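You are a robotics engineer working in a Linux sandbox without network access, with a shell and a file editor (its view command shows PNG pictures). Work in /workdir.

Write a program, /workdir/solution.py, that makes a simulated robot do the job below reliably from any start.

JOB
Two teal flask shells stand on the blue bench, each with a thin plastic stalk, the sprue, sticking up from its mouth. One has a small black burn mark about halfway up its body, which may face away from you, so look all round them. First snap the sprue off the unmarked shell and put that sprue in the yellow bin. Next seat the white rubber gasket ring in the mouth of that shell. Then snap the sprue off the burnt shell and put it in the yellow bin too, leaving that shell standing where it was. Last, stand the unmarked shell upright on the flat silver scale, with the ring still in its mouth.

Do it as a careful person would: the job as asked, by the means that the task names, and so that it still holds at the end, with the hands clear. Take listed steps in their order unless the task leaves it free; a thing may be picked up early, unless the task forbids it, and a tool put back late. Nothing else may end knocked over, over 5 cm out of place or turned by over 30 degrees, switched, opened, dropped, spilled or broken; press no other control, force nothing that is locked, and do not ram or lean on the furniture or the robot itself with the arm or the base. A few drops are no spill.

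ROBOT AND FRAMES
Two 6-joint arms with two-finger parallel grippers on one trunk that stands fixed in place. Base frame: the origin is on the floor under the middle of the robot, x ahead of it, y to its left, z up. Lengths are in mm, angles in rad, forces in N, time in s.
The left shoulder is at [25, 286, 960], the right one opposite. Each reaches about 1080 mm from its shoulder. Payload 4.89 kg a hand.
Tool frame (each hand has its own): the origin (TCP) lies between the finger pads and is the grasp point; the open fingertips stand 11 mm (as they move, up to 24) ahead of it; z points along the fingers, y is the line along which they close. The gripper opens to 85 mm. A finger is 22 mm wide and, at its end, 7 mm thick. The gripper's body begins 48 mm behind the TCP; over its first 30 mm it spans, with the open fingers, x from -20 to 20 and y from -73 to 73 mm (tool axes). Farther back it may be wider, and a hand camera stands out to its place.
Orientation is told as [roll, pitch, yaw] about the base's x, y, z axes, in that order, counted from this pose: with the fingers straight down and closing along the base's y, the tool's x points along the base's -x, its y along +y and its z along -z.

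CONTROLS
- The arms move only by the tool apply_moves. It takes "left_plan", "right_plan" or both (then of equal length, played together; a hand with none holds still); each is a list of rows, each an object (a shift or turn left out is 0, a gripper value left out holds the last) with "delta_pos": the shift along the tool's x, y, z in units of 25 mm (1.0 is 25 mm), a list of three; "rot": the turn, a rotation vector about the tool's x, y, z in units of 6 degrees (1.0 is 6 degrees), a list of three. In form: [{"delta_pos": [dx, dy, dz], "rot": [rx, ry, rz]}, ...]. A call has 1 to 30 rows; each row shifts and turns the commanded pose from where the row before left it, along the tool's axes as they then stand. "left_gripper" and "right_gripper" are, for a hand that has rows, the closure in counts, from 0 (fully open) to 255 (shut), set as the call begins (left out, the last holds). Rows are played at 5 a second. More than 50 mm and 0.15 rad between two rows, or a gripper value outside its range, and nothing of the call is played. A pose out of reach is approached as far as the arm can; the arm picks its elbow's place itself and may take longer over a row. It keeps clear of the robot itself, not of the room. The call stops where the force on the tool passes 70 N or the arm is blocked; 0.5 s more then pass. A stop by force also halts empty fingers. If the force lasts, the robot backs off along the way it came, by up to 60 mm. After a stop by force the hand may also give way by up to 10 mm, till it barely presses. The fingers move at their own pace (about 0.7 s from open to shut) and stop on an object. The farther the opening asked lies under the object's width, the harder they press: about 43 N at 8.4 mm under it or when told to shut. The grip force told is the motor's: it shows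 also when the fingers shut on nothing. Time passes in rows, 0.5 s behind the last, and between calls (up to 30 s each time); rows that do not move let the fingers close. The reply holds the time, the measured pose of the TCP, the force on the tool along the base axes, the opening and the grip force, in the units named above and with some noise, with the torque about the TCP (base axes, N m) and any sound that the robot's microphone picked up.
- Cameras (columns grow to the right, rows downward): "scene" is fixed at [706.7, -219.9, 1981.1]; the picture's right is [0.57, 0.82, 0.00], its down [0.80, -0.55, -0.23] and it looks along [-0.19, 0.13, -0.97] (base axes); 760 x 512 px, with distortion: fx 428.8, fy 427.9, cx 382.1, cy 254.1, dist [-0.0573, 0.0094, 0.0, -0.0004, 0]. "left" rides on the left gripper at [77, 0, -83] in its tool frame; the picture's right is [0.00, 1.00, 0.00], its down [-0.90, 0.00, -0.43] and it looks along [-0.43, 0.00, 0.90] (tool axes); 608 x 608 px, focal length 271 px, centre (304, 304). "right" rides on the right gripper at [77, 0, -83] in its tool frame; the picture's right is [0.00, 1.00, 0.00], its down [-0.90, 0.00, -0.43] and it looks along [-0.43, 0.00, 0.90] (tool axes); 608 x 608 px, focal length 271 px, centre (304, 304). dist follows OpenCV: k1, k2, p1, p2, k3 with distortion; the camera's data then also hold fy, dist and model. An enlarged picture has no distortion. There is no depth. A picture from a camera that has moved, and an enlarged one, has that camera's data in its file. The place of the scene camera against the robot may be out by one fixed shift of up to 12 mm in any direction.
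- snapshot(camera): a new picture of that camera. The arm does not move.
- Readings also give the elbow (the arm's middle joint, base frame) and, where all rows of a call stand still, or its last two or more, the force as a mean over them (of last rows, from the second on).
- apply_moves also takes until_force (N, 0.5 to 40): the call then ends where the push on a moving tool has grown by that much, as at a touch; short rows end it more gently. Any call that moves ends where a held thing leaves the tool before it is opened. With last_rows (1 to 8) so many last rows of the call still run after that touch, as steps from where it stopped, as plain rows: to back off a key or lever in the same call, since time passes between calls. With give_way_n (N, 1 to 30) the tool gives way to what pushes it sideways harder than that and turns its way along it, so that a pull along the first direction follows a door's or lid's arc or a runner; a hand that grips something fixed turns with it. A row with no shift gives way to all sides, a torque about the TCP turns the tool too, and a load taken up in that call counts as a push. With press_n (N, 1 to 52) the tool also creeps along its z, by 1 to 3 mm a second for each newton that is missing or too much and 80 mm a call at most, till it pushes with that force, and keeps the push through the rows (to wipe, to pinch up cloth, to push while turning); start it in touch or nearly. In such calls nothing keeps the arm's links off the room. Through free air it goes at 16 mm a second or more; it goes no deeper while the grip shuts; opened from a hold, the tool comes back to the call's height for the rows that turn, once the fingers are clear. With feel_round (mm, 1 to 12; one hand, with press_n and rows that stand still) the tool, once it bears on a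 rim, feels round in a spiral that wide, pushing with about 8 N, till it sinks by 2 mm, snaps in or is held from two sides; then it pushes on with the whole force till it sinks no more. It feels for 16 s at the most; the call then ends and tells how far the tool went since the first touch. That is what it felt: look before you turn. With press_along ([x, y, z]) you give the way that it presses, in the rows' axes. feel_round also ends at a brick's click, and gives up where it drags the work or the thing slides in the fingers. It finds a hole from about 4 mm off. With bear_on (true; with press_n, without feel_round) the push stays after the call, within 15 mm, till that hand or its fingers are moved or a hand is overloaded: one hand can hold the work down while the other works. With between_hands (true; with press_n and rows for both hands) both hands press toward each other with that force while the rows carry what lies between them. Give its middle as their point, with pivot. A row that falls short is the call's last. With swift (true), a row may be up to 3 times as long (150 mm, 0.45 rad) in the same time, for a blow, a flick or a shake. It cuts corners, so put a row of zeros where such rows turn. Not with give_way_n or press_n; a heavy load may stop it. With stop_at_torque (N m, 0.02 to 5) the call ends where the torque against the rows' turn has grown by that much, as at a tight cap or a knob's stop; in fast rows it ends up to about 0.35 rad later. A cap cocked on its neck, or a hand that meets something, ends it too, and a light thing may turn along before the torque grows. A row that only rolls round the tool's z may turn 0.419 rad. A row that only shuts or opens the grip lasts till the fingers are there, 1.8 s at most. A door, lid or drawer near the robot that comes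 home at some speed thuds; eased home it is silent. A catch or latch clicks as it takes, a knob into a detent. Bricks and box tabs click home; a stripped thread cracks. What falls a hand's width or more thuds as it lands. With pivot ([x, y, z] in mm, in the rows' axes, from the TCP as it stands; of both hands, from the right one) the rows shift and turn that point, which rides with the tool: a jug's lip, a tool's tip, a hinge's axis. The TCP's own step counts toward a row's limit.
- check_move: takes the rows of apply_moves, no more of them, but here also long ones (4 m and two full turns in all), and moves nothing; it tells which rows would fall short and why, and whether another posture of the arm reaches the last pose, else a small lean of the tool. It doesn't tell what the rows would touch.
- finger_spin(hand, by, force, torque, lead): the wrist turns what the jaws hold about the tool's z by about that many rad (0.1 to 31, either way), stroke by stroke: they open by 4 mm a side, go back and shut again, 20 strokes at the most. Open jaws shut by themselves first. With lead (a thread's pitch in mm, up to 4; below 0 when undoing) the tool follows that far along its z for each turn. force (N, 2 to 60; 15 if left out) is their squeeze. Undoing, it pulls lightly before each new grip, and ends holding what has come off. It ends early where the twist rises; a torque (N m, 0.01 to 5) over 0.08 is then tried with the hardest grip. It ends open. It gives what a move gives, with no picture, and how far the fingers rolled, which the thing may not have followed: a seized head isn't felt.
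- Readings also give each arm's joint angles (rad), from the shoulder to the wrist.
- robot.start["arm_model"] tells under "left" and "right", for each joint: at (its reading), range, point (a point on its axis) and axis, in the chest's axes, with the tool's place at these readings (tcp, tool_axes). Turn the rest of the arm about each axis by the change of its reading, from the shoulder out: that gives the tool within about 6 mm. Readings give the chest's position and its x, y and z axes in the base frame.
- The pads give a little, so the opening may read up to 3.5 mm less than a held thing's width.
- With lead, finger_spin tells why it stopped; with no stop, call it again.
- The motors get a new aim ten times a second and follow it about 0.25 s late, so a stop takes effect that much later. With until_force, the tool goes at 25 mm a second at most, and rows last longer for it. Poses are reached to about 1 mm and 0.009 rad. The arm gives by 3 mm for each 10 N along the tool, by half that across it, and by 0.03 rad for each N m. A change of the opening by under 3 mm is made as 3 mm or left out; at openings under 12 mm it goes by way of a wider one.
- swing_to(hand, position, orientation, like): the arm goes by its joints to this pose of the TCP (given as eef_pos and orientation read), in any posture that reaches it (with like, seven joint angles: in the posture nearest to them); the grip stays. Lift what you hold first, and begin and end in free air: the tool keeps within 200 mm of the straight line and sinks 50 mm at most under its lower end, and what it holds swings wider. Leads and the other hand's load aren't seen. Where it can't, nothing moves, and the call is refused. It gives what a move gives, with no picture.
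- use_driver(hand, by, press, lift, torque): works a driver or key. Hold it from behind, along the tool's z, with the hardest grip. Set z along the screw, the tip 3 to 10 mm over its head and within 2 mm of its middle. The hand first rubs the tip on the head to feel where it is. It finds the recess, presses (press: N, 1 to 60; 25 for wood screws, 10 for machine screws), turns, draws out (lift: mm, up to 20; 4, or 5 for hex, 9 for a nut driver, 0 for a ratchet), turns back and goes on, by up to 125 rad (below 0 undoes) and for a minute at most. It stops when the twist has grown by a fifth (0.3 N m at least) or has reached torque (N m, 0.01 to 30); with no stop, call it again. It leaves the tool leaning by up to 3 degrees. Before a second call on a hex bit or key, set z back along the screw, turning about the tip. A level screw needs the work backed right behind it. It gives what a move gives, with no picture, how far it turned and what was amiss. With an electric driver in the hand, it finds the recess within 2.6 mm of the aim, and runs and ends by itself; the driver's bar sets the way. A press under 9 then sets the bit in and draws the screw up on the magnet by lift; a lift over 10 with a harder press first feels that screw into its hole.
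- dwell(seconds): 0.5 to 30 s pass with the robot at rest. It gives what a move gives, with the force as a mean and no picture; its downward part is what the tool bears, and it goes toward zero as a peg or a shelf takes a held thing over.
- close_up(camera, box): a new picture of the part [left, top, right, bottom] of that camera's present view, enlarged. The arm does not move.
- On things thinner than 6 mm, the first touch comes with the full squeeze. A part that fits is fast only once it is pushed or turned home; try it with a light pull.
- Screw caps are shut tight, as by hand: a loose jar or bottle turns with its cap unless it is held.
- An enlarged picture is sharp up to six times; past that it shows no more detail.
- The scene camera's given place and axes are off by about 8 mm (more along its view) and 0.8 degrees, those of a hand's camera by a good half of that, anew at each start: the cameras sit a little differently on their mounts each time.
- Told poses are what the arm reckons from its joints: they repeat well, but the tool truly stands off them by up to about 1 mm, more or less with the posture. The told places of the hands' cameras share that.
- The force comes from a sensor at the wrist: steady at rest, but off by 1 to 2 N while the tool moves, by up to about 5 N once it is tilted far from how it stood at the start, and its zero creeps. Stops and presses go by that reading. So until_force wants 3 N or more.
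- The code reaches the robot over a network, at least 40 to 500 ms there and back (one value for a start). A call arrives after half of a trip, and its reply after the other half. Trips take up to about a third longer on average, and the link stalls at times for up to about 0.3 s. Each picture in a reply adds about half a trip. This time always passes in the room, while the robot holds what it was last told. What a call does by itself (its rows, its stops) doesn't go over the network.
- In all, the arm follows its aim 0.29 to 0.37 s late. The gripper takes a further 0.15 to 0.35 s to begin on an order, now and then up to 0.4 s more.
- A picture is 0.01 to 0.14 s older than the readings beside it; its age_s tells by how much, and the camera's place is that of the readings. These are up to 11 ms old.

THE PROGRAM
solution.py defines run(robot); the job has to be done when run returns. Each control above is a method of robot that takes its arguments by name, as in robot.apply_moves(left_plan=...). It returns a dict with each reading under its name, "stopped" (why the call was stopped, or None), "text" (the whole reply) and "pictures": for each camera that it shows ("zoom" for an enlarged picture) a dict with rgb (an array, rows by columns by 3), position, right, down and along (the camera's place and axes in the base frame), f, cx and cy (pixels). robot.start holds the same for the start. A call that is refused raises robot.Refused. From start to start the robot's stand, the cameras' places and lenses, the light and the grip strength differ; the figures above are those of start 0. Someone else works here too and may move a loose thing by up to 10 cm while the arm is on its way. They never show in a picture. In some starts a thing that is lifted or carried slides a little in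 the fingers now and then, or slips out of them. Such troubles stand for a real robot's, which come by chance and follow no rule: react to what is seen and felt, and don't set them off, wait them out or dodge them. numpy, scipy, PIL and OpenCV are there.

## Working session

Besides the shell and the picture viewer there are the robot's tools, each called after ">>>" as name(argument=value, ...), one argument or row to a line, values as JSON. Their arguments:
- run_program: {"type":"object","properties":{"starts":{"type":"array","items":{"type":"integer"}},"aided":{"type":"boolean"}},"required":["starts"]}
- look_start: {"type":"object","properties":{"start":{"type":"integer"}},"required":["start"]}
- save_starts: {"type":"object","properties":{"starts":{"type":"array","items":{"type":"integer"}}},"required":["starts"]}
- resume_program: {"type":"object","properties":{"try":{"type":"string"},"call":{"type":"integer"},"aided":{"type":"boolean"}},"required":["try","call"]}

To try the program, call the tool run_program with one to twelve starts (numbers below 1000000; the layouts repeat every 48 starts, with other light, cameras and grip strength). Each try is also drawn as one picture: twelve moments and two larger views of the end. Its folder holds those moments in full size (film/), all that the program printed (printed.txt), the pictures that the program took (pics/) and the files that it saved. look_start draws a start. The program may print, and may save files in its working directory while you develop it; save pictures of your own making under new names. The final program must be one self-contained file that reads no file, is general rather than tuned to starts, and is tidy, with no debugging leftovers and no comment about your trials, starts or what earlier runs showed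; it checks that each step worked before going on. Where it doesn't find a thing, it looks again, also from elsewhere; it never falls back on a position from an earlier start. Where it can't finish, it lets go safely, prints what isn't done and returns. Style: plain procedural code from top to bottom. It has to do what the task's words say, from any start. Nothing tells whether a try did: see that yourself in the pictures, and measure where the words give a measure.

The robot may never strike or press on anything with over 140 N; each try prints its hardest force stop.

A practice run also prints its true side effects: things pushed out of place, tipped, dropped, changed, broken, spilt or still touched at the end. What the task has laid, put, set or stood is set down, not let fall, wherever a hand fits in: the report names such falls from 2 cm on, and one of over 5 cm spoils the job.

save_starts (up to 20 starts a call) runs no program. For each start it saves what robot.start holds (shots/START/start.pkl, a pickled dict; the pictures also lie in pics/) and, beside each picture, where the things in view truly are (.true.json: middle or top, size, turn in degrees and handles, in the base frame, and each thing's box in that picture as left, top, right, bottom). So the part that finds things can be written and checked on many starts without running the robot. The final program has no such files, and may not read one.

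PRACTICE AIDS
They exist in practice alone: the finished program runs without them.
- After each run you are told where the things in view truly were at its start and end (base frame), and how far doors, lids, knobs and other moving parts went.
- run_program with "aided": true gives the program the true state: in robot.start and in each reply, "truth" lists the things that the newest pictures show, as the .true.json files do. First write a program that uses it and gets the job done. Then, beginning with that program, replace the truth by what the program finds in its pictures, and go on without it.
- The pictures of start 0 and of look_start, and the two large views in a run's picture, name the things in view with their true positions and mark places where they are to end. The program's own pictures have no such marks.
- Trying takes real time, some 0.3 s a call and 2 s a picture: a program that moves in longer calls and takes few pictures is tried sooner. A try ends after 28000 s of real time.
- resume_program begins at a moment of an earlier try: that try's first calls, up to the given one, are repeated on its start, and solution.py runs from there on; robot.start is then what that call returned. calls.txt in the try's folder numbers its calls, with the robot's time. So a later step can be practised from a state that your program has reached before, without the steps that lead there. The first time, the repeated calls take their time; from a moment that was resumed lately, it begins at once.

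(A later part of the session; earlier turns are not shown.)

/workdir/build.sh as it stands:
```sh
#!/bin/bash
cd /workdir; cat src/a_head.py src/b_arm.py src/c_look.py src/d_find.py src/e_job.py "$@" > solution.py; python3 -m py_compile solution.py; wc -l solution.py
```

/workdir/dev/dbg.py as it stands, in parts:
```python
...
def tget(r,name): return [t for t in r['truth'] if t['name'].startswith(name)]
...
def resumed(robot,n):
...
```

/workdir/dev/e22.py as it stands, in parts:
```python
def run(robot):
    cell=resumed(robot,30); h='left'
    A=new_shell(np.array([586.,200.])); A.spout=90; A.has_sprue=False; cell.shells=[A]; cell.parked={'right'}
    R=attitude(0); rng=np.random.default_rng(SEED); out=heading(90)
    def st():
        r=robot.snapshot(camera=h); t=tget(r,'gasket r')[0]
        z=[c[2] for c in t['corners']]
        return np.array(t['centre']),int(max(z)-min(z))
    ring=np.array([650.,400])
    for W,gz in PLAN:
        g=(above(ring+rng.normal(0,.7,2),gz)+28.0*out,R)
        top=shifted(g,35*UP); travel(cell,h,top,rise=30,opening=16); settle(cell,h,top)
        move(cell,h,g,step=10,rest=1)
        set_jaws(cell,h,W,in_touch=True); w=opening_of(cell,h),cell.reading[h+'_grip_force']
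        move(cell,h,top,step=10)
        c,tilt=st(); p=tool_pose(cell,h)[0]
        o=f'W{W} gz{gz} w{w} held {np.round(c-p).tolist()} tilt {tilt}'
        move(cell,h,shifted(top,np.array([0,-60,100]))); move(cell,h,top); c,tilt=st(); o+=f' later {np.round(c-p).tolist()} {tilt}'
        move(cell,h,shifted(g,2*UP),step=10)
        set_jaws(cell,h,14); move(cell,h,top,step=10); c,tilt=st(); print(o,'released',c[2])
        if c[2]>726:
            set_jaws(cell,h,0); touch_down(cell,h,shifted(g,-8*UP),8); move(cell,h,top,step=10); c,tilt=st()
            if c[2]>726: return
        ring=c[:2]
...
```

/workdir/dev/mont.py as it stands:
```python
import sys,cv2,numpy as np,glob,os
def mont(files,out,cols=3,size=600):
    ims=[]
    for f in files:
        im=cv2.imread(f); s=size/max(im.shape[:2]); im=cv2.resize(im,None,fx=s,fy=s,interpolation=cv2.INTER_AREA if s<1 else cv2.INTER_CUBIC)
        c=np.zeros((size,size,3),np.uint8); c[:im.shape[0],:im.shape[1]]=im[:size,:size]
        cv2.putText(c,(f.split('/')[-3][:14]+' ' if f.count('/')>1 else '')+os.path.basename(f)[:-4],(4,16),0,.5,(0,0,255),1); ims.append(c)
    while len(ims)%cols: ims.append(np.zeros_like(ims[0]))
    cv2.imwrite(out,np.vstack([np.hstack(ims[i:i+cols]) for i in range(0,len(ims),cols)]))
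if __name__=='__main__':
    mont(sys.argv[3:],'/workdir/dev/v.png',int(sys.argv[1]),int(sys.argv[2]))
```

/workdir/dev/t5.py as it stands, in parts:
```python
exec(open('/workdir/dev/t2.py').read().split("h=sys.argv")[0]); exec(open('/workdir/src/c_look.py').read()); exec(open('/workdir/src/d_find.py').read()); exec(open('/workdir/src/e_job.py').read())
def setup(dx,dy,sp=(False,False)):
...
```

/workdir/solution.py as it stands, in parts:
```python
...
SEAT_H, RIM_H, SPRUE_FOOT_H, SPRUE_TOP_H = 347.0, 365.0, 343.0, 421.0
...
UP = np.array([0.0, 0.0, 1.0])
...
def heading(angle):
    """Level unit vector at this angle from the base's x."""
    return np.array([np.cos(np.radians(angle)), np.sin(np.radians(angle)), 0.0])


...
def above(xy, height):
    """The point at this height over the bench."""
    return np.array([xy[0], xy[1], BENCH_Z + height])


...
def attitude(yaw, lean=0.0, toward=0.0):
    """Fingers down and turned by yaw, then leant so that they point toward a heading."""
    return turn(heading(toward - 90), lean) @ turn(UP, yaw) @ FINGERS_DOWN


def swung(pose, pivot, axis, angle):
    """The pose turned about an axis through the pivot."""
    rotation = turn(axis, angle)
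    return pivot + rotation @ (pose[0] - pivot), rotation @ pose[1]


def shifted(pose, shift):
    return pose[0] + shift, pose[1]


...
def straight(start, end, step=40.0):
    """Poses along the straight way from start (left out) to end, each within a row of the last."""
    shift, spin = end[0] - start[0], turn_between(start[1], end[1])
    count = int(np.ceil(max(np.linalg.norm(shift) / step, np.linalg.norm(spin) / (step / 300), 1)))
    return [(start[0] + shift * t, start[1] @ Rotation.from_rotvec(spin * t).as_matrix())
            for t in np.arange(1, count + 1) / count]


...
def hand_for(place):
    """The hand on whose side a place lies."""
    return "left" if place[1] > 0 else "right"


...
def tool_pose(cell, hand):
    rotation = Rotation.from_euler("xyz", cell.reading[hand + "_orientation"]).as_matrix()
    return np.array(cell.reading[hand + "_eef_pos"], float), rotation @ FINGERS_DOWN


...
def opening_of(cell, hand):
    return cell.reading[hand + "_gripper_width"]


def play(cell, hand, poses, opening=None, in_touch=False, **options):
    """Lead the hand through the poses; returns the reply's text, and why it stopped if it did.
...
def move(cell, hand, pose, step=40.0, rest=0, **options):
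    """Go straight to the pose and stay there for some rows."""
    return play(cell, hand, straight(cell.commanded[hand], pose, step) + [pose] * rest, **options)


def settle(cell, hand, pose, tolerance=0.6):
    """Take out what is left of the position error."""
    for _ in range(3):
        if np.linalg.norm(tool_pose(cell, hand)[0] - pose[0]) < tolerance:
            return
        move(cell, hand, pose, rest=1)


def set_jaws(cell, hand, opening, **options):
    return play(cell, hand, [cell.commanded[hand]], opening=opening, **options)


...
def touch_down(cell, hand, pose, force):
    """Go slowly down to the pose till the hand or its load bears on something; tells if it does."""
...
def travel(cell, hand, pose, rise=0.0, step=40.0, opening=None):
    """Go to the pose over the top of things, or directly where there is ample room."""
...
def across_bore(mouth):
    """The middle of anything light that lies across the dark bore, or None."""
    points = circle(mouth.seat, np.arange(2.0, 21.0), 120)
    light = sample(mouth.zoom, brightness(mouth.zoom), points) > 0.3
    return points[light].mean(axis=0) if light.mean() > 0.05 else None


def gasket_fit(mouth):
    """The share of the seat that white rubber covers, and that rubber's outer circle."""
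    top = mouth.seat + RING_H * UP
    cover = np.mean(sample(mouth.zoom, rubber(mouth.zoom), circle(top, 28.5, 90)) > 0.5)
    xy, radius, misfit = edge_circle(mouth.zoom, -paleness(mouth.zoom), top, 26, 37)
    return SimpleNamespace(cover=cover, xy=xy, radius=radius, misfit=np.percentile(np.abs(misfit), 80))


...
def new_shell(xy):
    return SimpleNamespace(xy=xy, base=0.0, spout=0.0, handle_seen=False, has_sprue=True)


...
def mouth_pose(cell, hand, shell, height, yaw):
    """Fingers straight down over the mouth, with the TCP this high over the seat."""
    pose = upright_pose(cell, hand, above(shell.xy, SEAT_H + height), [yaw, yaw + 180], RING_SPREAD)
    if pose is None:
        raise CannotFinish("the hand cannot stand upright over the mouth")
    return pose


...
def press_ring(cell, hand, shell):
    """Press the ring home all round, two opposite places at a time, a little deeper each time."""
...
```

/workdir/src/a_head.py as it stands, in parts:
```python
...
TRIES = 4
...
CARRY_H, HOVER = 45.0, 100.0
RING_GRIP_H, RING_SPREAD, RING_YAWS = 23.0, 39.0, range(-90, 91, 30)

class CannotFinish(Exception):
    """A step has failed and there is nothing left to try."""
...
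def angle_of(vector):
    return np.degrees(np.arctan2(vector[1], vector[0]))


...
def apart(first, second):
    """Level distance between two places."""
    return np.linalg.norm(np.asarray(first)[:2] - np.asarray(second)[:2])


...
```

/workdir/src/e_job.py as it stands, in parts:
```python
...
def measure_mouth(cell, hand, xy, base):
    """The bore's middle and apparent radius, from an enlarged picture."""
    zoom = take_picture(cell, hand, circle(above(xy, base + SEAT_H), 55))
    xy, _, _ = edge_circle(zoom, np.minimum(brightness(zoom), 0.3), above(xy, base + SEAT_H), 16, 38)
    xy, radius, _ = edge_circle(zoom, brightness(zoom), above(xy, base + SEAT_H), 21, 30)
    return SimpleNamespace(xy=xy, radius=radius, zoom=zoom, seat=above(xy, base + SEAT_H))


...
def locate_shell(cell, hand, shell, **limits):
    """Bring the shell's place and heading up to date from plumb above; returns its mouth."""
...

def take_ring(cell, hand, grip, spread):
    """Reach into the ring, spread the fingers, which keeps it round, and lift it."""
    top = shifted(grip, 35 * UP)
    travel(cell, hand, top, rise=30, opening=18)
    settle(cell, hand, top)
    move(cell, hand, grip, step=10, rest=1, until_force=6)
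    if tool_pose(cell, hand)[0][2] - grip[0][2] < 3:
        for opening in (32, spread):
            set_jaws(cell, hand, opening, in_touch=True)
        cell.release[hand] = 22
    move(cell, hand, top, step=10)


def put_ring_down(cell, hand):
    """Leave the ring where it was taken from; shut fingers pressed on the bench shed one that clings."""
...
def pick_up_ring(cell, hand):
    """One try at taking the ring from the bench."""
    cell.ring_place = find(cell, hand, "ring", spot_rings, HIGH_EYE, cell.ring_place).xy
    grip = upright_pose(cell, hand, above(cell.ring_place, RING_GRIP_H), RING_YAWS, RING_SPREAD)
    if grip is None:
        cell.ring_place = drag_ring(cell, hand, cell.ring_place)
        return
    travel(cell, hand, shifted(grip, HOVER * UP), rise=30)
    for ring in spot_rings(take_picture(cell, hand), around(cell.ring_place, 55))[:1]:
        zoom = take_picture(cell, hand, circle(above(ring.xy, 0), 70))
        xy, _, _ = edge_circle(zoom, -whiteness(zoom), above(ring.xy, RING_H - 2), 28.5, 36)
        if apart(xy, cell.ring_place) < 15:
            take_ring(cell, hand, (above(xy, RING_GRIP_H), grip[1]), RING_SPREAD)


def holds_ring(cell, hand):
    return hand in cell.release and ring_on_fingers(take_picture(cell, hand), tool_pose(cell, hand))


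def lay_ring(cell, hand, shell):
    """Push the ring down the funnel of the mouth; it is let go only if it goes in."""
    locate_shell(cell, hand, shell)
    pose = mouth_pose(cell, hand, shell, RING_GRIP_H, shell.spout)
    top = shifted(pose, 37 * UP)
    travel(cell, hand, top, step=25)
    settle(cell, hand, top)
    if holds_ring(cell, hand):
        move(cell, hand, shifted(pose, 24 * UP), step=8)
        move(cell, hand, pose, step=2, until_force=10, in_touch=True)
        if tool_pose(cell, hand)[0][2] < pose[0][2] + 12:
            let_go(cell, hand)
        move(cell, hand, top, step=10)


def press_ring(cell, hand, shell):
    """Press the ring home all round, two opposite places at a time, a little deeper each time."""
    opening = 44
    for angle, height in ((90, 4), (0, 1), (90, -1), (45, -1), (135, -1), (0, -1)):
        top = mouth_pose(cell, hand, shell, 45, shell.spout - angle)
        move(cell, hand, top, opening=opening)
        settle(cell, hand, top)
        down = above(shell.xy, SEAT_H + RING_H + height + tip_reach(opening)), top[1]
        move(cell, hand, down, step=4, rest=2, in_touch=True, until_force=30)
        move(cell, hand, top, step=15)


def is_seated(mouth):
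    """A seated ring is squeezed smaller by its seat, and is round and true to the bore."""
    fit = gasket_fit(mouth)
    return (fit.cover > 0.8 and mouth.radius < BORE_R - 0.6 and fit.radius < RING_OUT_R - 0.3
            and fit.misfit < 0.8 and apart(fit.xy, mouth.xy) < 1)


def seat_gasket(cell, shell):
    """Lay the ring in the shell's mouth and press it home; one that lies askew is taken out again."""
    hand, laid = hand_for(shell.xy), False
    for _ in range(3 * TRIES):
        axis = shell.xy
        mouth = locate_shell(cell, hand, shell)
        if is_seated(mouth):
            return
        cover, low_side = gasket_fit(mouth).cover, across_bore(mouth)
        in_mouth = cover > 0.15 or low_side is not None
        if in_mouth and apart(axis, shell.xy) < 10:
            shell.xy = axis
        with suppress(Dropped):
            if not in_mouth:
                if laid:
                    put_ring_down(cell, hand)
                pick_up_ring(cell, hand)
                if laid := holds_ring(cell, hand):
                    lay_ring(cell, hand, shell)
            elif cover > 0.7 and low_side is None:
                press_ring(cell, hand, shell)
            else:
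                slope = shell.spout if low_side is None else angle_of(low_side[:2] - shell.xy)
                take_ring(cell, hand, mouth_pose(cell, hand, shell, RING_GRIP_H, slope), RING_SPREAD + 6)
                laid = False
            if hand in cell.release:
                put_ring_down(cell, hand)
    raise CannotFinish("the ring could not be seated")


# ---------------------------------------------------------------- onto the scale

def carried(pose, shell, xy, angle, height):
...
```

>>> resume_program(
  try="030_start30",
  call=80,
  aided=true,
)

```text
start 30: the program ran to its end; ended at 238 s after 28 calls; force stops 0; side effects: none; picture: runs/040_start30/film.png
truly, at the start (base frame, mm): untrimmed flask shell middle [585.0, 176.0, 903.0], turned -90.0 degrees; sprue middle [585.0, 200.0, 1102.0], turned -90.0 degrees; sample bin middle [580.0, -50.0, 782.0], turned 0.0 degrees; gasket ring middle [650.0, 400.0, 723.0]; shell top [585.0, 200.0, 1067.0], turned -90.0 degrees; flask shell with a black burn mark middle [585.0, -324.0, 903.0], turned -90.0 degrees; sprue middle [585.0, -300.0, 1102.0], turned -90.0 degrees; bench scale middle [840.0, -190.0, 729.0], turned -90.0 degrees
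truly, at the end (base frame, mm): untrimmed flask shell middle [586.0, 177.0, 903.0], turned -91.0 degrees; sprue middle [543.0, -67.0, 727.0], turned 178.0 degrees; sample bin middle [580.0, -50.0, 782.0], turned 0.0 degrees; gasket ring middle [586.0, 203.0, 1078.0]; shell top [587.0, 201.0, 1067.0], turned -91.0 degrees; flask shell with a black burn mark middle [585.0, -324.0, 903.0], turned -90.0 degrees; sprue middle [585.0, -300.0, 1102.0], turned -90.0 degrees; bench scale middle [840.0, -190.0, 729.0], turned -90.0 degrees
truly, parts that move: power switch of the foil press turns from 0 (shut) to 90 (open) degrees: 90 at the start, 90 to 90 on the way, 90 at the end; heat switch of the foil press turns from 0 (shut) to 90 (open) degrees: 90 at the start, 90 to 90 on the way, 90 at the end; dwell switch of the foil press turns from 0 (shut) to 90 (open) degrees: 0 at the start, 0 to 0 on the way, 0 at the end; stamp button of the foil press slides from 0 (shut) to 6 (open) mm: -0 at the start, -0 to -0 on the way, -0 at the end; heated die of the foil press slides from 0 (shut) to 56 (open) mm: -0 at the start, -0 to -0 on the way, -0 at the end
W6 R24 off[0.3, -0.9] held [-23.0, -35.0]/19 | 20 F1 1,1,15/14 | 15 F2 1,-1,13/11 | 12 F1 1,-1,12/11 => 0,2,11/10
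not lifted -1,2,11 11
```

```bash
cd /workdir; python3 dev/mont.py 3 520 $(ls runs/040_start30/pics/*_zoom.png | tail -2) $(ls runs/040_start30/pics/*_left.png | tail -1)
```

```text
(no output)
```

View /workdir/dev/v.png

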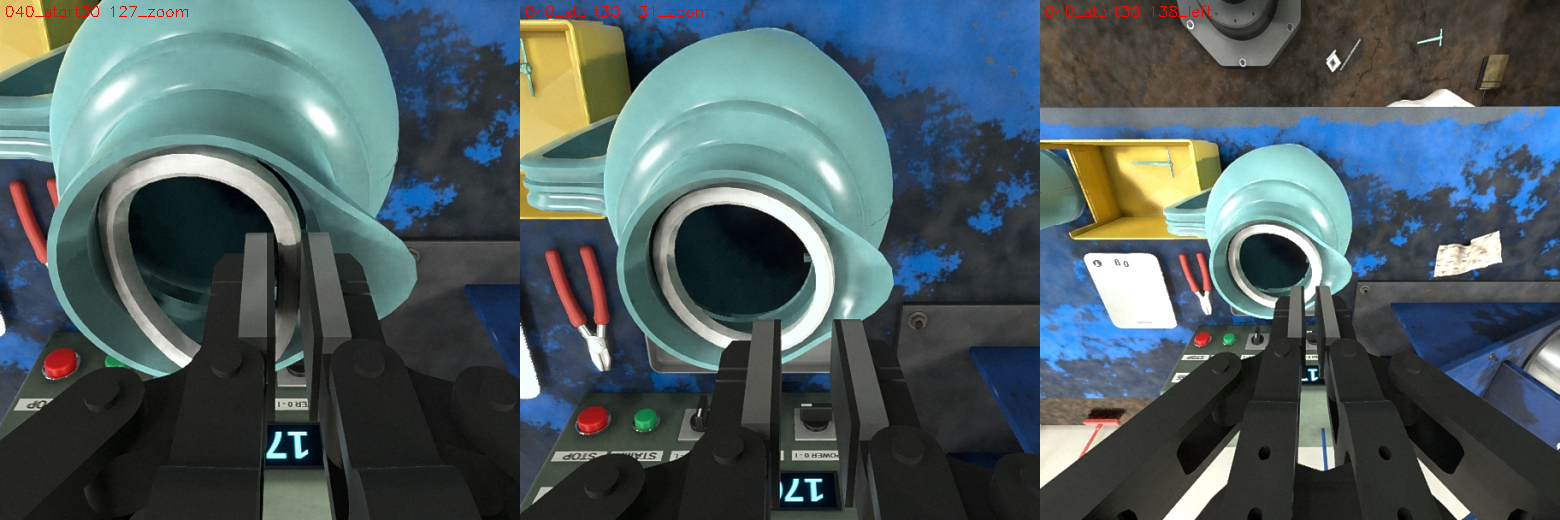

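```bash
cd /workdir; cat > dev/e23.py <<'EOF'
def run(robot):
    cell=resumed(robot,30); h='left'
    A=new_shell(np.array([586.,200.])); A.spout=90; A.has_sprue=False; cell.shells=[A]; cell.parked={'right'}
    R=attitude(0); rng=np.random.default_rng(SEED); out=heading(90)
    def st():
        r=robot.snapshot(camera=h); t=tget(r,'gasket r')[0]; s=[x for x in tget(r,'shell') if x['top'][1]>0]
        if s: A.xy=np.array(s[0]['top'][:2])
        C=np.array(t['corners']); cell.C=C
        return np.array(t['centre']),int(np.ptp(C[:,2]))
    def rel(c): return ','.join(f'{v:.0f}' for v in c-above(A.xy,347))
    def Z(): return round(cell.reading[h+'_eef_pos'][2]-1067-24)
    def pick(g,w0,Ws):
        top=shifted(g,35*UP); travel(cell,h,top,rise=30,opening=w0); settle(cell,h,top)
        move(cell,h,g,step=10,rest=1,until_force=6)
        for W in Ws: set_jaws(cell,h,W,in_touch=True)
        move(cell,h,top,step=10)
    ring=np.array([650.,400])
    for i,(W,gz,R0,off) in enumerate(PLAN):
        pick((above(ring+rng.normal(0,.7,2),gz)+28*out,R),16,[W]); c,tilt=st(); p=tool_pose(cell,h)[0]
        o=f'W{W} R{R0} off{off} held {np.round(c-p).astype(int).tolist()}/{tilt}'
        pose=(above(A.xy+off,SEAT_H+24)+R0*out,R); top=shifted(pose,55*UP)
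        travel(cell,h,top,step=30); settle(cell,h,top); move(cell,h,shifted(pose,32*UP),step=8)
        move(cell,h,shifted(pose,10*UP),step=2,until_force=5,in_touch=True); c,tilt=st()
        o+=f' | {Z()} F{cell.reading[h+"_ft_force"][2]:.0f} {rel(c)}/{tilt}'
        set_jaws(cell,h,13,in_touch=True); move(cell,h,top,step=10); c,tilt=st()
        print(o,f'=> {rel(c)}/{tilt}')
        if c[2]<1060: return
        if i==len(PLAN)-1: break
        for yaw,z in ((0,25),(90,25),(0,22),(45,22)):
            if c[2]<1092: pick(mouth_pose(cell,h,A,z,yaw),18,(32,45)); c,tilt=st()
        if c[2]<1092: print('not lifted',rel(c),tilt); return
        g=(above([650,400],23),R); travel(cell,h,shifted(g,35*UP),rise=30,step=35); move(cell,h,shifted(g,3*UP),step=8,until_force=6)
        set_jaws(cell,h,0); move(cell,h,g,until_force=8); move(cell,h,shifted(g,60*UP),step=15); c,tilt=st(); ring=c[:2]
        if c[2]>726: print('stuck',c); return
    press_ring(cell,h,A); c,tilt=st(); print('pressed',rel(c),tilt)
SEED=4
PLAN=[(6,25,24,o) for o in ([0,2],[0,-2],[2,0],[-2,0],[2,2],[-2,-2],[0,4],[0,0])]
EOF
cat src/{a_head,b_arm,c_look,d_find,e_job}.py dev/dbg.py dev/e23.py > solution.py
```

```text
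(no output)
```

>>> resume_program(
  try="030_start30",
  call=80,
  aided=true,
)

```text
start 30: the program ran to its end; ended at 260 s after 36 calls; force stops 0; side effects: ring is still touched; picture: runs/041_start30/film.png
truly, at the start (base frame, mm): untrimmed flask shell middle [585.0, 176.0, 903.0], turned -90.0 degrees; sprue middle [585.0, 200.0, 1102.0], turned -90.0 degrees; sample bin middle [580.0, -50.0, 782.0], turned 0.0 degrees; gasket ring middle [650.0, 400.0, 723.0]; shell top [585.0, 200.0, 1067.0], turned -90.0 degrees; flask shell with a black burn mark middle [585.0, -324.0, 903.0], turned -90.0 degrees; sprue middle [585.0, -300.0, 1102.0], turned -90.0 degrees; bench scale middle [840.0, -190.0, 729.0], turned -90.0 degrees
truly, at the end (base frame, mm): untrimmed flask shell middle [586.0, 177.0, 903.0], turned -91.0 degrees; sprue middle [543.0, -67.0, 727.0], turned 178.0 degrees; sample bin middle [580.0, -50.0, 782.0], turned 0.0 degrees; gasket ring middle [642.0, 404.0, 764.0]; shell top [586.0, 201.0, 1067.0], turned -91.0 degrees; flask shell with a black burn mark middle [585.0, -324.0, 903.0], turned -90.0 degrees; sprue middle [585.0, -300.0, 1102.0], turned -90.0 degrees; bench scale middle [840.0, -190.0, 729.0], turned -90.0 degrees; white rag middle [745.0, 612.0, 724.0], its own corners [[758.0, 694.0, 728.0], [802.0, 549.0, 722.0], [718.0, 539.0, 724.0], [683.0, 662.0, 723.0]], 91% lying open; gasket tray middle [815.0, 170.0, 731.0], turned -90.0 degrees; power switch of the foil press middle [934.0, 255.0, 785.0], turned to 90.0 degrees (shut 0.0, open 90.0); heat switch of the foil press middle [934.0, 185.0, 785.0], turned to 90.0 degrees (shut 0.0, open 90.0); dwell switch of the foil press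 middle [934.0, 115.0, 785.0], turned to 0.0 degrees (shut 0.0, open 90.0)
truly, parts that move: power switch of the foil press turns from 0 (shut) to 90 (open) degrees: 90 at the start, 90 to 90 on the way, 90 at the end; heat switch of the foil press turns from 0 (shut) to 90 (open) degrees: 90 at the start, 90 to 90 on the way, 90 at the end; dwell switch of the foil press turns from 0 (shut) to 90 (open) degrees: 0 at the start, 0 to 0 on the way, 0 at the end; stamp button of the foil press slides from 0 (shut) to 6 (open) mm: -0 at the start, -0 to -0 on the way, -0 at the end; heated die of the foil press slides from 0 (shut) to 56 (open) mm: -0 at the start, -0 to -0 on the way, -0 at the end
W6 R24 off[0, 2] held [0, -23, -34]/18 | 18 F1 1,2,13/15 => 1,3,11/11
stuck [643. 405. 762.]
```

```bash
cd /workdir; python3 - <<'EOF'
s=open('dev/e23.py').read()
s=s.replace("(32,45)","(32,42)")
s=s.replace("""        if c[2]>726: print('stuck',c); return
""","""        for k in range(6):
            if c[2]<=726: break
            touch_down(cell,h,shifted(g,-6*UP),8); low=cell.commanded[h]
            if k: move(cell,h,shifted(low,15*heading(90*k)),step=5,in_touch=True)
            move(cell,h,shifted(g,60*UP),step=15); c,tilt=st(); ring=c[:2]; print('  wipe',k,c)
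        if c[2]>726: return
""").replace("SEED=4","SEED=5").replace("([0,2],[0,-2]","([0,-2]")
open('dev/e23.py','w').write(s)
EOF
cat src/{a_head,b_arm,c_look,d_find,e_job}.py dev/dbg.py dev/e23.py > solution.py
```

```text
(no output)
```

>>> resume_program(
  try="030_start30",
  call=80,
  aided=true,
)

```text
start 30: the program ran to its end; ended at 227 s after 19 calls; force stops 0; side effects: none; picture: runs/042_start30/film.png
truly, at the start (base frame, mm): untrimmed flask shell middle [585.0, 176.0, 903.0], turned -90.0 degrees; sprue middle [585.0, 200.0, 1102.0], turned -90.0 degrees; sample bin middle [580.0, -50.0, 782.0], turned 0.0 degrees; gasket ring middle [650.0, 400.0, 723.0]; shell top [585.0, 200.0, 1067.0], turned -90.0 degrees; flask shell with a black burn mark middle [585.0, -324.0, 903.0], turned -90.0 degrees; sprue middle [585.0, -300.0, 1102.0], turned -90.0 degrees; bench scale middle [840.0, -190.0, 729.0], turned -90.0 degrees
truly, at the end (base frame, mm): untrimmed flask shell middle [586.0, 176.0, 903.0], turned -91.0 degrees; sprue middle [543.0, -67.0, 727.0], turned 178.0 degrees; sample bin middle [580.0, -50.0, 782.0], turned 0.0 degrees; gasket ring middle [648.0, 402.0, 723.0]; shell top [587.0, 200.0, 1067.0], turned -91.0 degrees; flask shell with a black burn mark middle [585.0, -324.0, 903.0], turned -90.0 degrees; sprue middle [585.0, -300.0, 1102.0], turned -90.0 degrees; bench scale middle [840.0, -190.0, 729.0], turned -90.0 degrees
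truly, parts that move: power switch of the foil press turns from 0 (shut) to 90 (open) degrees: 90 at the start, 90 to 90 on the way, 90 at the end; heat switch of the foil press turns from 0 (shut) to 90 (open) degrees: 90 at the start, 90 to 90 on the way, 90 at the end; dwell switch of the foil press turns from 0 (shut) to 90 (open) degrees: 0 at the start, 0 to 0 on the way, 0 at the end; stamp button of the foil press slides from 0 (shut) to 6 (open) mm: -0 at the start, -0 to -0 on the way, -0 at the end; heated die of the foil press slides from 0 (shut) to 56 (open) mm: -0 at the start, -0 to -0 on the way, -0 at the end
W6 R24 off[0, -2] held [1, -27, -26]/3 | 12 F1 61,202,-344/1 => 61,202,-344/1
```

```bash
cd /workdir; python3 - <<'EOF'
s=open('dev/e22.py').read()
a=s.index("        move(cell,h,shifted(top,np.array([0,-60,100])))")
s=s[:a]+'''        w2=opening_of(cell,h),cell.reading[h+'_grip_force']
        stop=play(cell,h,straight(top,shifted(top,200*UP))+straight(shifted(top,200*UP),top))[1]; c,tilt=st(); o+=f' {w2} later {np.round(c-p)[1:].tolist()} {tilt} {stop and stop[:70] or ""}'
        move(cell,h,shifted(g,2*UP),step=10)
        set_jaws(cell,h,14); move(cell,h,top,step=10); c,tilt=st(); print(o,'STUCK' if c[2]>726 else '')
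        for k in range(5):
            if c[2]<=726: break
            low=shifted(g,-1*UP); set_jaws(cell,h,30); touch_down(cell,h,shifted(low,-3*UP),8); low=cell.commanded[h]
            if k==0: move(cell,h,shifted(low,-20*out),step=20,in_touch=True)
            if k==1: move(cell,h,swung(low,low[0]-18*out,UP,60),in_touch=True)
            if k==2: move(cell,h,shifted(low,20*heading(0)),step=5,in_touch=True)
            if k>=3: set_jaws(cell,h,0); set_jaws(cell,h,30)
            move(cell,h,top,step=30); c,tilt=st(); print('   wipe',k,c[2])
        if c[2]>726: return
        ring=c[:2]
SEED=6
PLAN=[(6,25),(5.3,25),(5.3,24.3),(6,24.3),(5.3,25),(5,24.3),(5,25),(5.6,25),(5.6,24.3),(5,25),(4.6,25),(4.6,24.3)]
'''
s=s.replace("held {np.round(c-p).tolist()} tilt {tilt}","held {np.round(c-p)[1:].tolist()} {tilt}")
open('dev/e22.py','w').write(s)
EOF
cat src/{a_head,b_arm,c_look,d_find,e_job}.py dev/dbg.py dev/e22.py > solution.py
```

```text
(no output)
```

>>> resume_program(
  try="030_start30",
  call=80,
  aided=true,
)

```text
start 30: the program ran to its end; ended at 499 s after 171 calls; force stops 0; side effects: ring is still touched; picture: runs/043_start30/film.png
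truly, at the start (base frame, mm): untrimmed flask shell middle [585.0, 176.0, 903.0], turned -90.0 degrees; sprue middle [585.0, 200.0, 1102.0], turned -90.0 degrees; sample bin middle [580.0, -50.0, 782.0], turned 0.0 degrees; gasket ring middle [650.0, 400.0, 723.0]; shell top [585.0, 200.0, 1067.0], turned -90.0 degrees; flask shell with a black burn mark middle [585.0, -324.0, 903.0], turned -90.0 degrees; sprue middle [585.0, -300.0, 1102.0], turned -90.0 degrees; bench scale middle [840.0, -190.0, 729.0], turned -90.0 degrees
truly, at the end (base frame, mm): untrimmed flask shell middle [586.0, 176.0, 903.0], turned -91.0 degrees; sprue middle [543.0, -67.0, 727.0], turned 178.0 degrees; sample bin middle [580.0, -50.0, 782.0], turned 0.0 degrees; gasket ring middle [648.0, 413.0, 736.0]; shell top [586.0, 200.0, 1067.0], turned -91.0 degrees; flask shell with a black burn mark middle [585.0, -324.0, 903.0], turned -90.0 degrees; sprue middle [585.0, -300.0, 1102.0], turned -90.0 degrees; bench scale middle [840.0, -190.0, 729.0], turned -90.0 degrees; white rag middle [745.0, 612.0, 724.0], its own corners [[758.0, 694.0, 728.0], [802.0, 549.0, 722.0], [718.0, 539.0, 724.0], [683.0, 662.0, 723.0]], 91% lying open; gasket tray middle [815.0, 170.0, 731.0], turned -90.0 degrees; power switch of the foil press middle [934.0, 255.0, 785.0], turned to 90.0 degrees (shut 0.0, open 90.0); heat switch of the foil press middle [934.0, 185.0, 785.0], turned to 90.0 degrees (shut 0.0, open 90.0); dwell switch of the foil press middle [934.0, 115.0, 785.0], turned to 0.0 degrees (shut 0.0, open 90.0)
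truly, parts that move: power switch of the foil press turns from 0 (shut) to 90 (open) degrees: 90 at the start, 90 to 90 on the way, 90 at the end; heat switch of the foil press turns from 0 (shut) to 90 (open) degrees: 90 at the start, 90 to 90 on the way, 90 at the end; dwell switch of the foil press turns from 0 (shut) to 90 (open) degrees: 0 at the start, 0 to 0 on the way, 0 at the end; stamp button of the foil press slides from 0 (shut) to 6 (open) mm: -0 at the start, -0 to -0 on the way, -0 at the end; heated die of the foil press slides from 0 (shut) to 56 (open) mm: -0 at the start, -0 to -0 on the way, -0 at the end
W6 gz25 w(6.8, 0.6) held [-23.0, -35.0] 19 (6.8, 0.1) later [-22.0, -34.0] 19  
W5.3 gz25 w(6.0, 0.7) held [-23.0, -33.0] 18 (6.0, 1.0) later [-24.0, -32.0] 18  
W5.3 gz24.3 w(4.8, 6.6) held [-24.0, -32.0] 15 (5.6, 2.3) later [-24.0, -32.0] 15  
W6 gz24.3 w(6.4, 1.7) held [-24.0, -34.0] 17 (6.4, 1.1) later [-23.0, -35.0] 17  
W5.3 gz25 w(5.6, 2.0) held [-24.0, -32.0] 17 (5.6, 2.4) later [-24.0, -33.0] 16  
W5 gz24.3 w(4.8, 12.0) held [-23.0, -31.0] 17 (5.6, 1.6) later [-23.0, -31.0] 17  
W5 gz25 w(5.6, 1.5) held [-24.0, -33.0] 16 (5.6, 1.5) later [-24.0, -32.0] 16  
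W5.6 gz25 w(6.0, 1.2) held [-24.0, -32.0] 16 (6.0, 1.0) later [-24.0, -32.0] 16  
W5.6 gz24.3 w(6.0, 1.9) held [-24.0, -33.0] 17 (6.0, 1.1) later [-24.0, -32.0] 18  STUCK
   wipe 0 736.0
   wipe 1 736.0
   wipe 2 736.0
   wipe 3 736.0
   wipe 4 736.0
```

```bash
cd /workdir; cat > dev/e24.py <<'EOF'
def run(robot):
    cell=resumed(robot,30); h='left'
    A=new_shell(np.array([586.,200.])); A.spout=90; A.has_sprue=False; cell.shells=[A]; cell.parked={'right'}
    rng=np.random.default_rng(SEED)
    def st():
        r=robot.snapshot(camera=h); t=tget(r,'gasket r')[0]; s=[x for x in tget(r,'shell') if x['top'][1]>0]
        if s: A.xy=np.array(s[0]['top'][:2])
        C=np.array(t['corners']); D=C-C.mean(0); g=np.linalg.lstsq(D[:,:2],D[:,2],rcond=None)[0]*60
        return np.array(t['centre']),f'{g[0]:.0f},{g[1]:.0f}'
    def Z(): return round(cell.reading[h+'_eef_pos'][2]-1067)
    def S():
        c,t=st(); return ','.join(f'{v:.0f}' for v in c-above(A.xy,347))+'/'+t
    def pick(g,W):
        top=shifted(g,35*UP); travel(cell,h,top,rise=30,opening=18); settle(cell,h,top)
        move(cell,h,g,step=10,rest=1,until_force=6)
        for w in (32,W): set_jaws(cell,h,w,in_touch=True)
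        move(cell,h,top,step=10)
    ring=np.array([650.,400])
    for i,(W,yaw,off,z,rel) in enumerate(PLAN):
        R=attitude(yaw)
        pick((above(ring+rng.normal(0,1,2),23),R),W)
        o=f'W{W} y{yaw} {off}'
        pose=(above(A.xy+off,SEAT_H),R); top=shifted(pose,60*UP)
        travel(cell,h,top,step=30); settle(cell,h,top); move(cell,h,shifted(pose,47*UP),step=8)
        move(cell,h,shifted(pose,z*UP),step=2,until_force=15,in_touch=True)
        o+=f' | {Z()} F{cell.reading[h+"_ft_force"][2]:.0f} {S()}'
        for w in rel: set_jaws(cell,h,w,in_touch=True)
        print(o,'=>',S())
        set_jaws(cell,h,41,in_touch=True); move(cell,h,top,step=10); c,_=st()
        for yw,zz in ((yaw,22),(yaw+90,24),(45,20)):
            if 1060<c[2]<1092: pick(mouth_pose(cell,h,A,zz,yw),43); c,_=st()
        if c[2]<1092: print('not lifted',S()); return
        g=(above([650,400],23),R); travel(cell,h,shifted(g,35*UP),rise=30,step=35); move(cell,h,shifted(g,3*UP),step=8,until_force=6)
        set_jaws(cell,h,22); move(cell,h,shifted(g,60*UP),step=15); c,_=st(); ring=c[:2]
        for k in range(3):
            if c[2]<=726: break
            set_jaws(cell,h,0); touch_down(cell,h,shifted(g,-6*UP),8+8*k); move(cell,h,shifted(g,60*UP),step=15); c,_=st(); ring=c[:2]; print('  wipe',k,c)
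        if c[2]>726: return
SEED=7
PLAN=[(39,0,o,21,(36,33)) for o in ([0,1],[1.5,1],[0,2.5],[0,-0.5],[-1.5,1],[1,2],[-1,0],[0,1])]
EOF
cat src/{a_head,b_arm,c_look,d_find,e_job}.py dev/dbg.py dev/e24.py > solution.py
```

```text
(no output)
```

>>> resume_program(
  try="030_start30",
  call=80,
  aided=true,
)

```text
start 30: the program ran to its end; ended at 425 s after 108 calls; force stops 0; side effects: none; picture: runs/044_start30/film.png
truly, at the start (base frame, mm): untrimmed flask shell middle [585.0, 176.0, 903.0], turned -90.0 degrees; sprue middle [585.0, 200.0, 1102.0], turned -90.0 degrees; sample bin middle [580.0, -50.0, 782.0], turned 0.0 degrees; gasket ring middle [650.0, 400.0, 723.0]; shell top [585.0, 200.0, 1067.0], turned -90.0 degrees; flask shell with a black burn mark middle [585.0, -324.0, 903.0], turned -90.0 degrees; sprue middle [585.0, -300.0, 1102.0], turned -90.0 degrees; bench scale middle [840.0, -190.0, 729.0], turned -90.0 degrees
truly, at the end (base frame, mm): untrimmed flask shell middle [588.0, 183.0, 903.0], turned -92.0 degrees; sprue middle [543.0, -67.0, 727.0], turned 178.0 degrees; sample bin middle [580.0, -50.0, 782.0], turned 0.0 degrees; gasket ring middle [579.0, 217.0, 1080.0]; shell top [588.0, 207.0, 1067.0], turned -92.0 degrees; flask shell with a black burn mark middle [585.0, -324.0, 903.0], turned -90.0 degrees; sprue middle [585.0, -300.0, 1102.0], turned -90.0 degrees; bench scale middle [840.0, -190.0, 729.0], turned -90.0 degrees
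truly, parts that move: power switch of the foil press turns from 0 (shut) to 90 (open) degrees: 90 at the start, 90 to 90 on the way, 90 at the end; heat switch of the foil press turns from 0 (shut) to 90 (open) degrees: 90 at the start, 90 to 90 on the way, 90 at the end; dwell switch of the foil press turns from 0 (shut) to 90 (open) degrees: 0 at the start, 0 to 0 on the way, 0 at the end; stamp button of the foil press slides from 0 (shut) to 6 (open) mm: -0 at the start, -0 to -0 on the way, -0 at the end; heated die of the foil press slides from 0 (shut) to 56 (open) mm: -0 at the start, -0 to -0 on the way, -0 at the end
W39 y0 [0, 1] | 22 F5 0,1,8/0,2 => -1,1,11/-10,7
W39 y0 [1.5, 1] | 23 F6 2,0,10/8,2 => 3,2,11/16,9
W39 y0 [0, 2.5] | 22 F6 0,1,8/0,6 => 0,0,9/2,10
not lifted -9,10,13/-35,35
```

```bash
cd /workdir; cat > dev/e25.py <<'EOF'
def run(robot):
    cell=resumed(robot,30); h='left'
    A=new_shell(np.array([586.,200.])); A.spout=90; A.has_sprue=False; cell.shells=[A]; cell.parked={'right'}
    rng=np.random.default_rng(SEED)
    def st():
        r=robot.snapshot(camera=h); t=tget(r,'gasket r')[0]; s=[x for x in tget(r,'shell') if x['top'][1]>0]
        if s: A.xy=np.array(s[0]['top'][:2])
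        C=np.array(t['corners']); D=C-C.mean(0); g=np.linalg.lstsq(D[:,:2],D[:,2],rcond=None)[0]*60
        return np.array(t['centre']),f'{g[0]:.0f},{g[1]:.0f}'
    def Z(): return round(cell.reading[h+'_eef_pos'][2]-1067)
    def S():
        c,t=st(); return ','.join(f'{v:.0f}' for v in c-above(A.xy,347))+'/'+t
    def pick(g,W):
        top=shifted(g,35*UP); travel(cell,h,top,rise=30,opening=18); settle(cell,h,top)
        move(cell,h,g,step=10,rest=1,until_force=6)
        for w in (32,W): set_jaws(cell,h,w,in_touch=True)
        move(cell,h,top,step=10)
    ring=np.array([650.,400])
    for i,(W,yaw,off,zs) in enumerate(PLAN):
        R=attitude(yaw)
        pick((above(ring+rng.normal(0,1,2),23),R),W)
        o=f'W{W} y{yaw} {off}'
        pose=(above(A.xy+off,SEAT_H),R); top=shifted(pose,60*UP)
        travel(cell,h,top,step=30); settle(cell,h,top); move(cell,h,shifted(pose,47*UP),step=8)
        for z in zs:
            move(cell,h,shifted(pose,z*UP),step=2,until_force=20,in_touch=True)
            o+=f' | {Z()} F{cell.reading[h+"_ft_force"][2]:.0f} {S()}'
        if i==len(PLAN)-1:
            for w in (36,22): set_jaws(cell,h,w,in_touch=True); o+=' > '+S()
            move(cell,h,top,step=10); print(o,'>',S()); press_ring(cell,h,A); print(S()); return
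        print(o)
        set_jaws(cell,h,W+3,in_touch=True); move(cell,h,top,step=5); c,_=st()
        if c[2]<1092: print('not lifted',S()); return
        g=(above([650,400],23),R); travel(cell,h,shifted(g,35*UP),rise=30,step=35); move(cell,h,shifted(g,3*UP),step=8,until_force=6)
        set_jaws(cell,h,22); move(cell,h,shifted(g,60*UP),step=15); c,_=st(); ring=c[:2]
        for k in range(3):
            if c[2]<=726: break
            set_jaws(cell,h,0); touch_down(cell,h,shifted(g,-6*UP),8+8*k); move(cell,h,shifted(g,60*UP),step=15); c,_=st(); ring=c[:2]; print('  wipe',k,c)
        if c[2]>726: return
SEED=8
PLAN=[(W,0,o,(22,18,15,12)) for W,o in ((39,[0,1]),(41,[0,1]),(41,[1.5,1]),(39,[-1.5,0]),(41,[0,-1]),(41,[1,2.5]),(41,[0,1]))]
EOF
cat src/{a_head,b_arm,c_look,d_find,e_job}.py dev/dbg.py dev/e25.py > solution.py
```

```text
(no output)
```

>>> resume_program(
  try="030_start30",
  call=80,
  aided=true,
)

```text
start 30: the program ran to its end; ended at 363 s after 86 calls; force stops 0; side effects: none; picture: runs/045_start30/film.png
truly, at the start (base frame, mm): untrimmed flask shell middle [585.0, 176.0, 903.0], turned -90.0 degrees; sprue middle [585.0, 200.0, 1102.0], turned -90.0 degrees; sample bin middle [580.0, -50.0, 782.0], turned 0.0 degrees; gasket ring middle [650.0, 400.0, 723.0]; shell top [585.0, 200.0, 1067.0], turned -90.0 degrees; flask shell with a black burn mark middle [585.0, -324.0, 903.0], turned -90.0 degrees; sprue middle [585.0, -300.0, 1102.0], turned -90.0 degrees; bench scale middle [840.0, -190.0, 729.0], turned -90.0 degrees
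truly, at the end (base frame, mm): untrimmed flask shell middle [585.0, 179.0, 903.0], turned -92.0 degrees; sprue middle [543.0, -67.0, 727.0], turned 178.0 degrees; sample bin middle [580.0, -50.0, 782.0], turned 0.0 degrees; gasket ring middle [586.0, 204.0, 1071.0]; shell top [586.0, 204.0, 1067.0], turned -92.0 degrees; flask shell with a black burn mark middle [585.0, -324.0, 903.0], turned -90.0 degrees; sprue middle [585.0, -300.0, 1102.0], turned -90.0 degrees; bench scale middle [840.0, -190.0, 729.0], turned -90.0 degrees
truly, parts that move: power switch of the foil press turns from 0 (shut) to 90 (open) degrees: 90 at the start, 90 to 90 on the way, 90 at the end; heat switch of the foil press turns from 0 (shut) to 90 (open) degrees: 90 at the start, 90 to 90 on the way, 90 at the end; dwell switch of the foil press turns from 0 (shut) to 90 (open) degrees: 0 at the start, 0 to 0 on the way, 0 at the end; stamp button of the foil press slides from 0 (shut) to 6 (open) mm: -0 at the start, -0 to -0 on the way, -0 at the end; heated die of the foil press slides from 0 (shut) to 56 (open) mm: -0 at the start, -0 to -0 on the way, -0 at the end
W39 y0 [0, 1] | 24 F4 1,1,9/-1,1 | 21 F5 1,1,7/1,0 | 16 F1 1,1,5/-0,1 | 13 F1 1,1,4/-2,-1
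W41 y0 [0, 1] | 24 F2 1,1,12/1,0 | 20 F6 1,1,13/2,1 | 18 F6 1,1,12/3,1 | 14 F5 1,1,11/3,0
W41 y0 [1.5, 1] | 24 F4 2,1,11/7,3 | 21 F6 2,1,9/-1,1 | 16 F3 2,1,7/0,4 | 13 F2 1,0,5/4,2
not lifted 0,0,4/1,2
```

```bash
cd /workdir; python3 - <<'EOF'
s=open('src/e_job.py').read()
a=s.index('def lay_ring('); b=s.index('def press_ring(')
s=s[:a]+'''def lay_ring(cell, hand, shell):
    """Push the ring down the mouth on fingers that reach on into the bore, so that it cannot tip in."""
    locate_shell(cell, hand, shell)
    pose = mouth_pose(cell, hand, shell, DEEP_H, shell.spout - 90)
    top = shifted(pose, (60 - DEEP_H) * UP)
    travel(cell, hand, top, step=25)
    settle(cell, hand, top)
    if holds_ring(cell, hand):
        move(cell, hand, shifted(top, -13 * UP), step=8)
        move(cell, hand, pose, step=2, rest=2, until_force=15, in_touch=True)
        if tool_pose(cell, hand)[0][2] < pose[0][2] + 15:
            del cell.release[hand]
            for opening in (RING_SPREAD - 3, RING_SPREAD - 6, 22):
                set_jaws(cell, hand, opening, in_touch=True)
        move(cell, hand, top, step=10)


'''+s[b:]
a=s.index('def seat_gasket('); b=s.index('# ---------------------------------------------------------------- onto the scale')
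s=s[:a]+'''def seat_gasket(cell, shell):
    """Lay the ring in the shell's mouth and press it home; one that lies askew is taken out again."""
    hand, laid, pressed = hand_for(shell.xy), False, False
    for _ in range(3 * TRIES):
        axis = shell.xy
        mouth = locate_shell(cell, hand, shell)
        if pressed and is_seated(mouth):
            return
        cover, low_side = gasket_fit(mouth).cover, across_bore(mouth)
        in_mouth = cover > 0.15 or low_side is not None
        if in_mouth and apart(axis, mouth.xy) < 14 and not is_seated(mouth):
            shell.xy = axis
        pressed = cover > 0.7 and low_side is None and apart(shell.xy, mouth.xy) < 4
        with suppress(Dropped):
            if pressed:
                press_ring(cell, hand, shell)
            elif in_mouth:
                slope = angle_of((mouth.xy if low_side is None else low_side[:2]) - shell.xy)
                take_ring(cell, hand, mouth_pose(cell, hand, shell, DEEP_H, slope - 90), RING_SPREAD + 3)
            else:
                if laid:
                    put_ring_down(cell, hand)
                pick_up_ring(cell, hand)
                if laid := holds_ring(cell, hand):
                    lay_ring(cell, hand, shell)
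            if hand in cell.release:
                put_ring_down(cell, hand)
                laid = False
    raise CannotFinish("the ring could not be seated")


'''+s[b:]
s=s.replace('''    top = shifted(grip, 35 * UP)
    travel(cell, hand, top, rise=30, opening=18)''','''    top = shifted(grip, rise * UP)
    travel(cell, hand, top, rise=30, opening=18)''').replace("def take_ring(cell, hand, grip, spread):","def take_ring(cell, hand, grip, spread, rise):")
s=s.replace("grip[1]), RING_SPREAD)","grip[1]), RING_SPREAD, 35)").replace("RING_SPREAD + 3)","RING_SPREAD + 3, 55)")
open('src/e_job.py','w').write(s)
s=open('src/a_head.py').read()
s=s.replace("RING_GRIP_H, RING_SPREAD, RING_YAWS = 23.0, 39.0, range(-90, 91, 30)","RING_GRIP_H, DEEP_H, RING_SPREAD, RING_YAWS = 23.0, 13.0, 39.0, range(-90, 91, 30)")
open('src/a_head.py','w').write(s)
EOF
grep -n "slope" dev/src_ctx4/e_job.py
cat > dev/e26.py <<'EOF'
def _body(robot):
    import re
    cell=resumed(robot,N); _CELL[0]=cell; h='left'
    L=open(f'/workdir/runs/{RUN}/log.txt').read().split('\n')
    m=[re.search(r'xy=\[(.*?), (.*?)\] radius=([\d.]+)',l) for l in L[:8] if 'measure_mouth(left' in l]
    a,b=[np.array(x.groups(),float) for x in m]
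    cell.camera_error[h]=np.r_[(a[:2]-b[:2])/2,208*(1-54/(a[2]+b[2]))]@attitude(-90)
    A=new_shell((a[:2]+b[:2])/2); A.spout=90; A.has_sprue=False; A.handle_seen=True; cell.shells=[A]; cell.parked={'right'}
    cell.ring_place=A.xy+[65,200]
    try: seat_gasket(cell,A); print('seated')
    except CannotFinish as e: print(e)
_run=_body
EOF
mk(){ (cat src/{a_head,b_arm,c_look,d_find,e_job}.py dev/dbg.py dev/trace.py dev/e26.py; echo "RUN='$1'; N=$2") > solution.py; }; mk 036_start34 34; declare -f mk > dev/mk.sh
```

```text
435:                slope = shell.spout if low_side is None else angle_of(low_side[:2] - shell.xy)
436:                take_ring(cell, hand, mouth_pose(cell, hand, shell, 23, slope))
```

>>> resume_program(
  try="036_start34",
  call=112,
  aided=true,
)

```text
start 34: the program ran to its end; ended at 453 s after 97 calls; force stops 0; side effects: none; picture: runs/046_start34/film.png
truly, at the start (base frame, mm): untrimmed flask shell middle [585.0, 176.0, 903.0], turned -90.0 degrees; sprue middle [585.0, 200.0, 1102.0], turned -90.0 degrees; sample bin middle [580.0, -50.0, 782.0], turned 0.0 degrees; gasket ring middle [650.0, 400.0, 723.0]; shell top [585.0, 200.0, 1067.0], turned -90.0 degrees; flask shell with a black burn mark middle [585.0, -324.0, 903.0], turned -90.0 degrees; sprue middle [585.0, -300.0, 1102.0], turned -90.0 degrees; bench scale middle [840.0, -190.0, 729.0], turned -90.0 degrees
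truly, at the end (base frame, mm): untrimmed flask shell middle [583.0, 180.0, 903.0], turned -91.0 degrees; sprue middle [546.0, -67.0, 727.0], turned 176.0 degrees; sample bin middle [580.0, -50.0, 782.0], turned 0.0 degrees; gasket ring middle [583.0, 204.0, 1071.0]; shell top [583.0, 204.0, 1067.0], turned -91.0 degrees; flask shell with a black burn mark middle [585.0, -324.0, 903.0], turned -90.0 degrees; sprue middle [585.0, -300.0, 1102.0], turned -90.0 degrees; bench scale middle [840.0, -190.0, 729.0], turned -90.0 degrees
truly, parts that move: power switch of the foil press turns from 0 (shut) to 90 (open) degrees: 90 at the start, 90 to 90 on the way, 90 at the end; air valve of the foil press turns from 90 (shut) to 0 (open) degrees: 0 at the start, 0 to 0 on the way, 0 at the end; stamp button of the foil press slides from 0 (shut) to 6 (open) mm: -0 at the start, -0 to -0 on the way, -0 at the end; dwell switch of the foil press turns from 0 (shut) to 90 (open) degrees: 0 at the start, 0 to 0 on the way, 0 at the end; stop button of the foil press slides from 0 (shut) to 6 (open) mm: -0 at the start, -0 to -0 on the way, -0 at the end; bench scale tare button slides from 0 (shut) to 2 (open) mm: -0 at the start, -0 to -0 on the way, -0 at the end; heat switch of the foil press turns from 0 (shut) to 90 (open) degrees: 90 at the start, 90 to 90 on the way, 90 at the end
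seated
t 451.6 {'snap_sprue': 0, 'take_ring': 2, 'put_ring_down': 1, 'carry_shell': 0, 'look_round': 0, 'find_bin': 0, 'find': 6}
```

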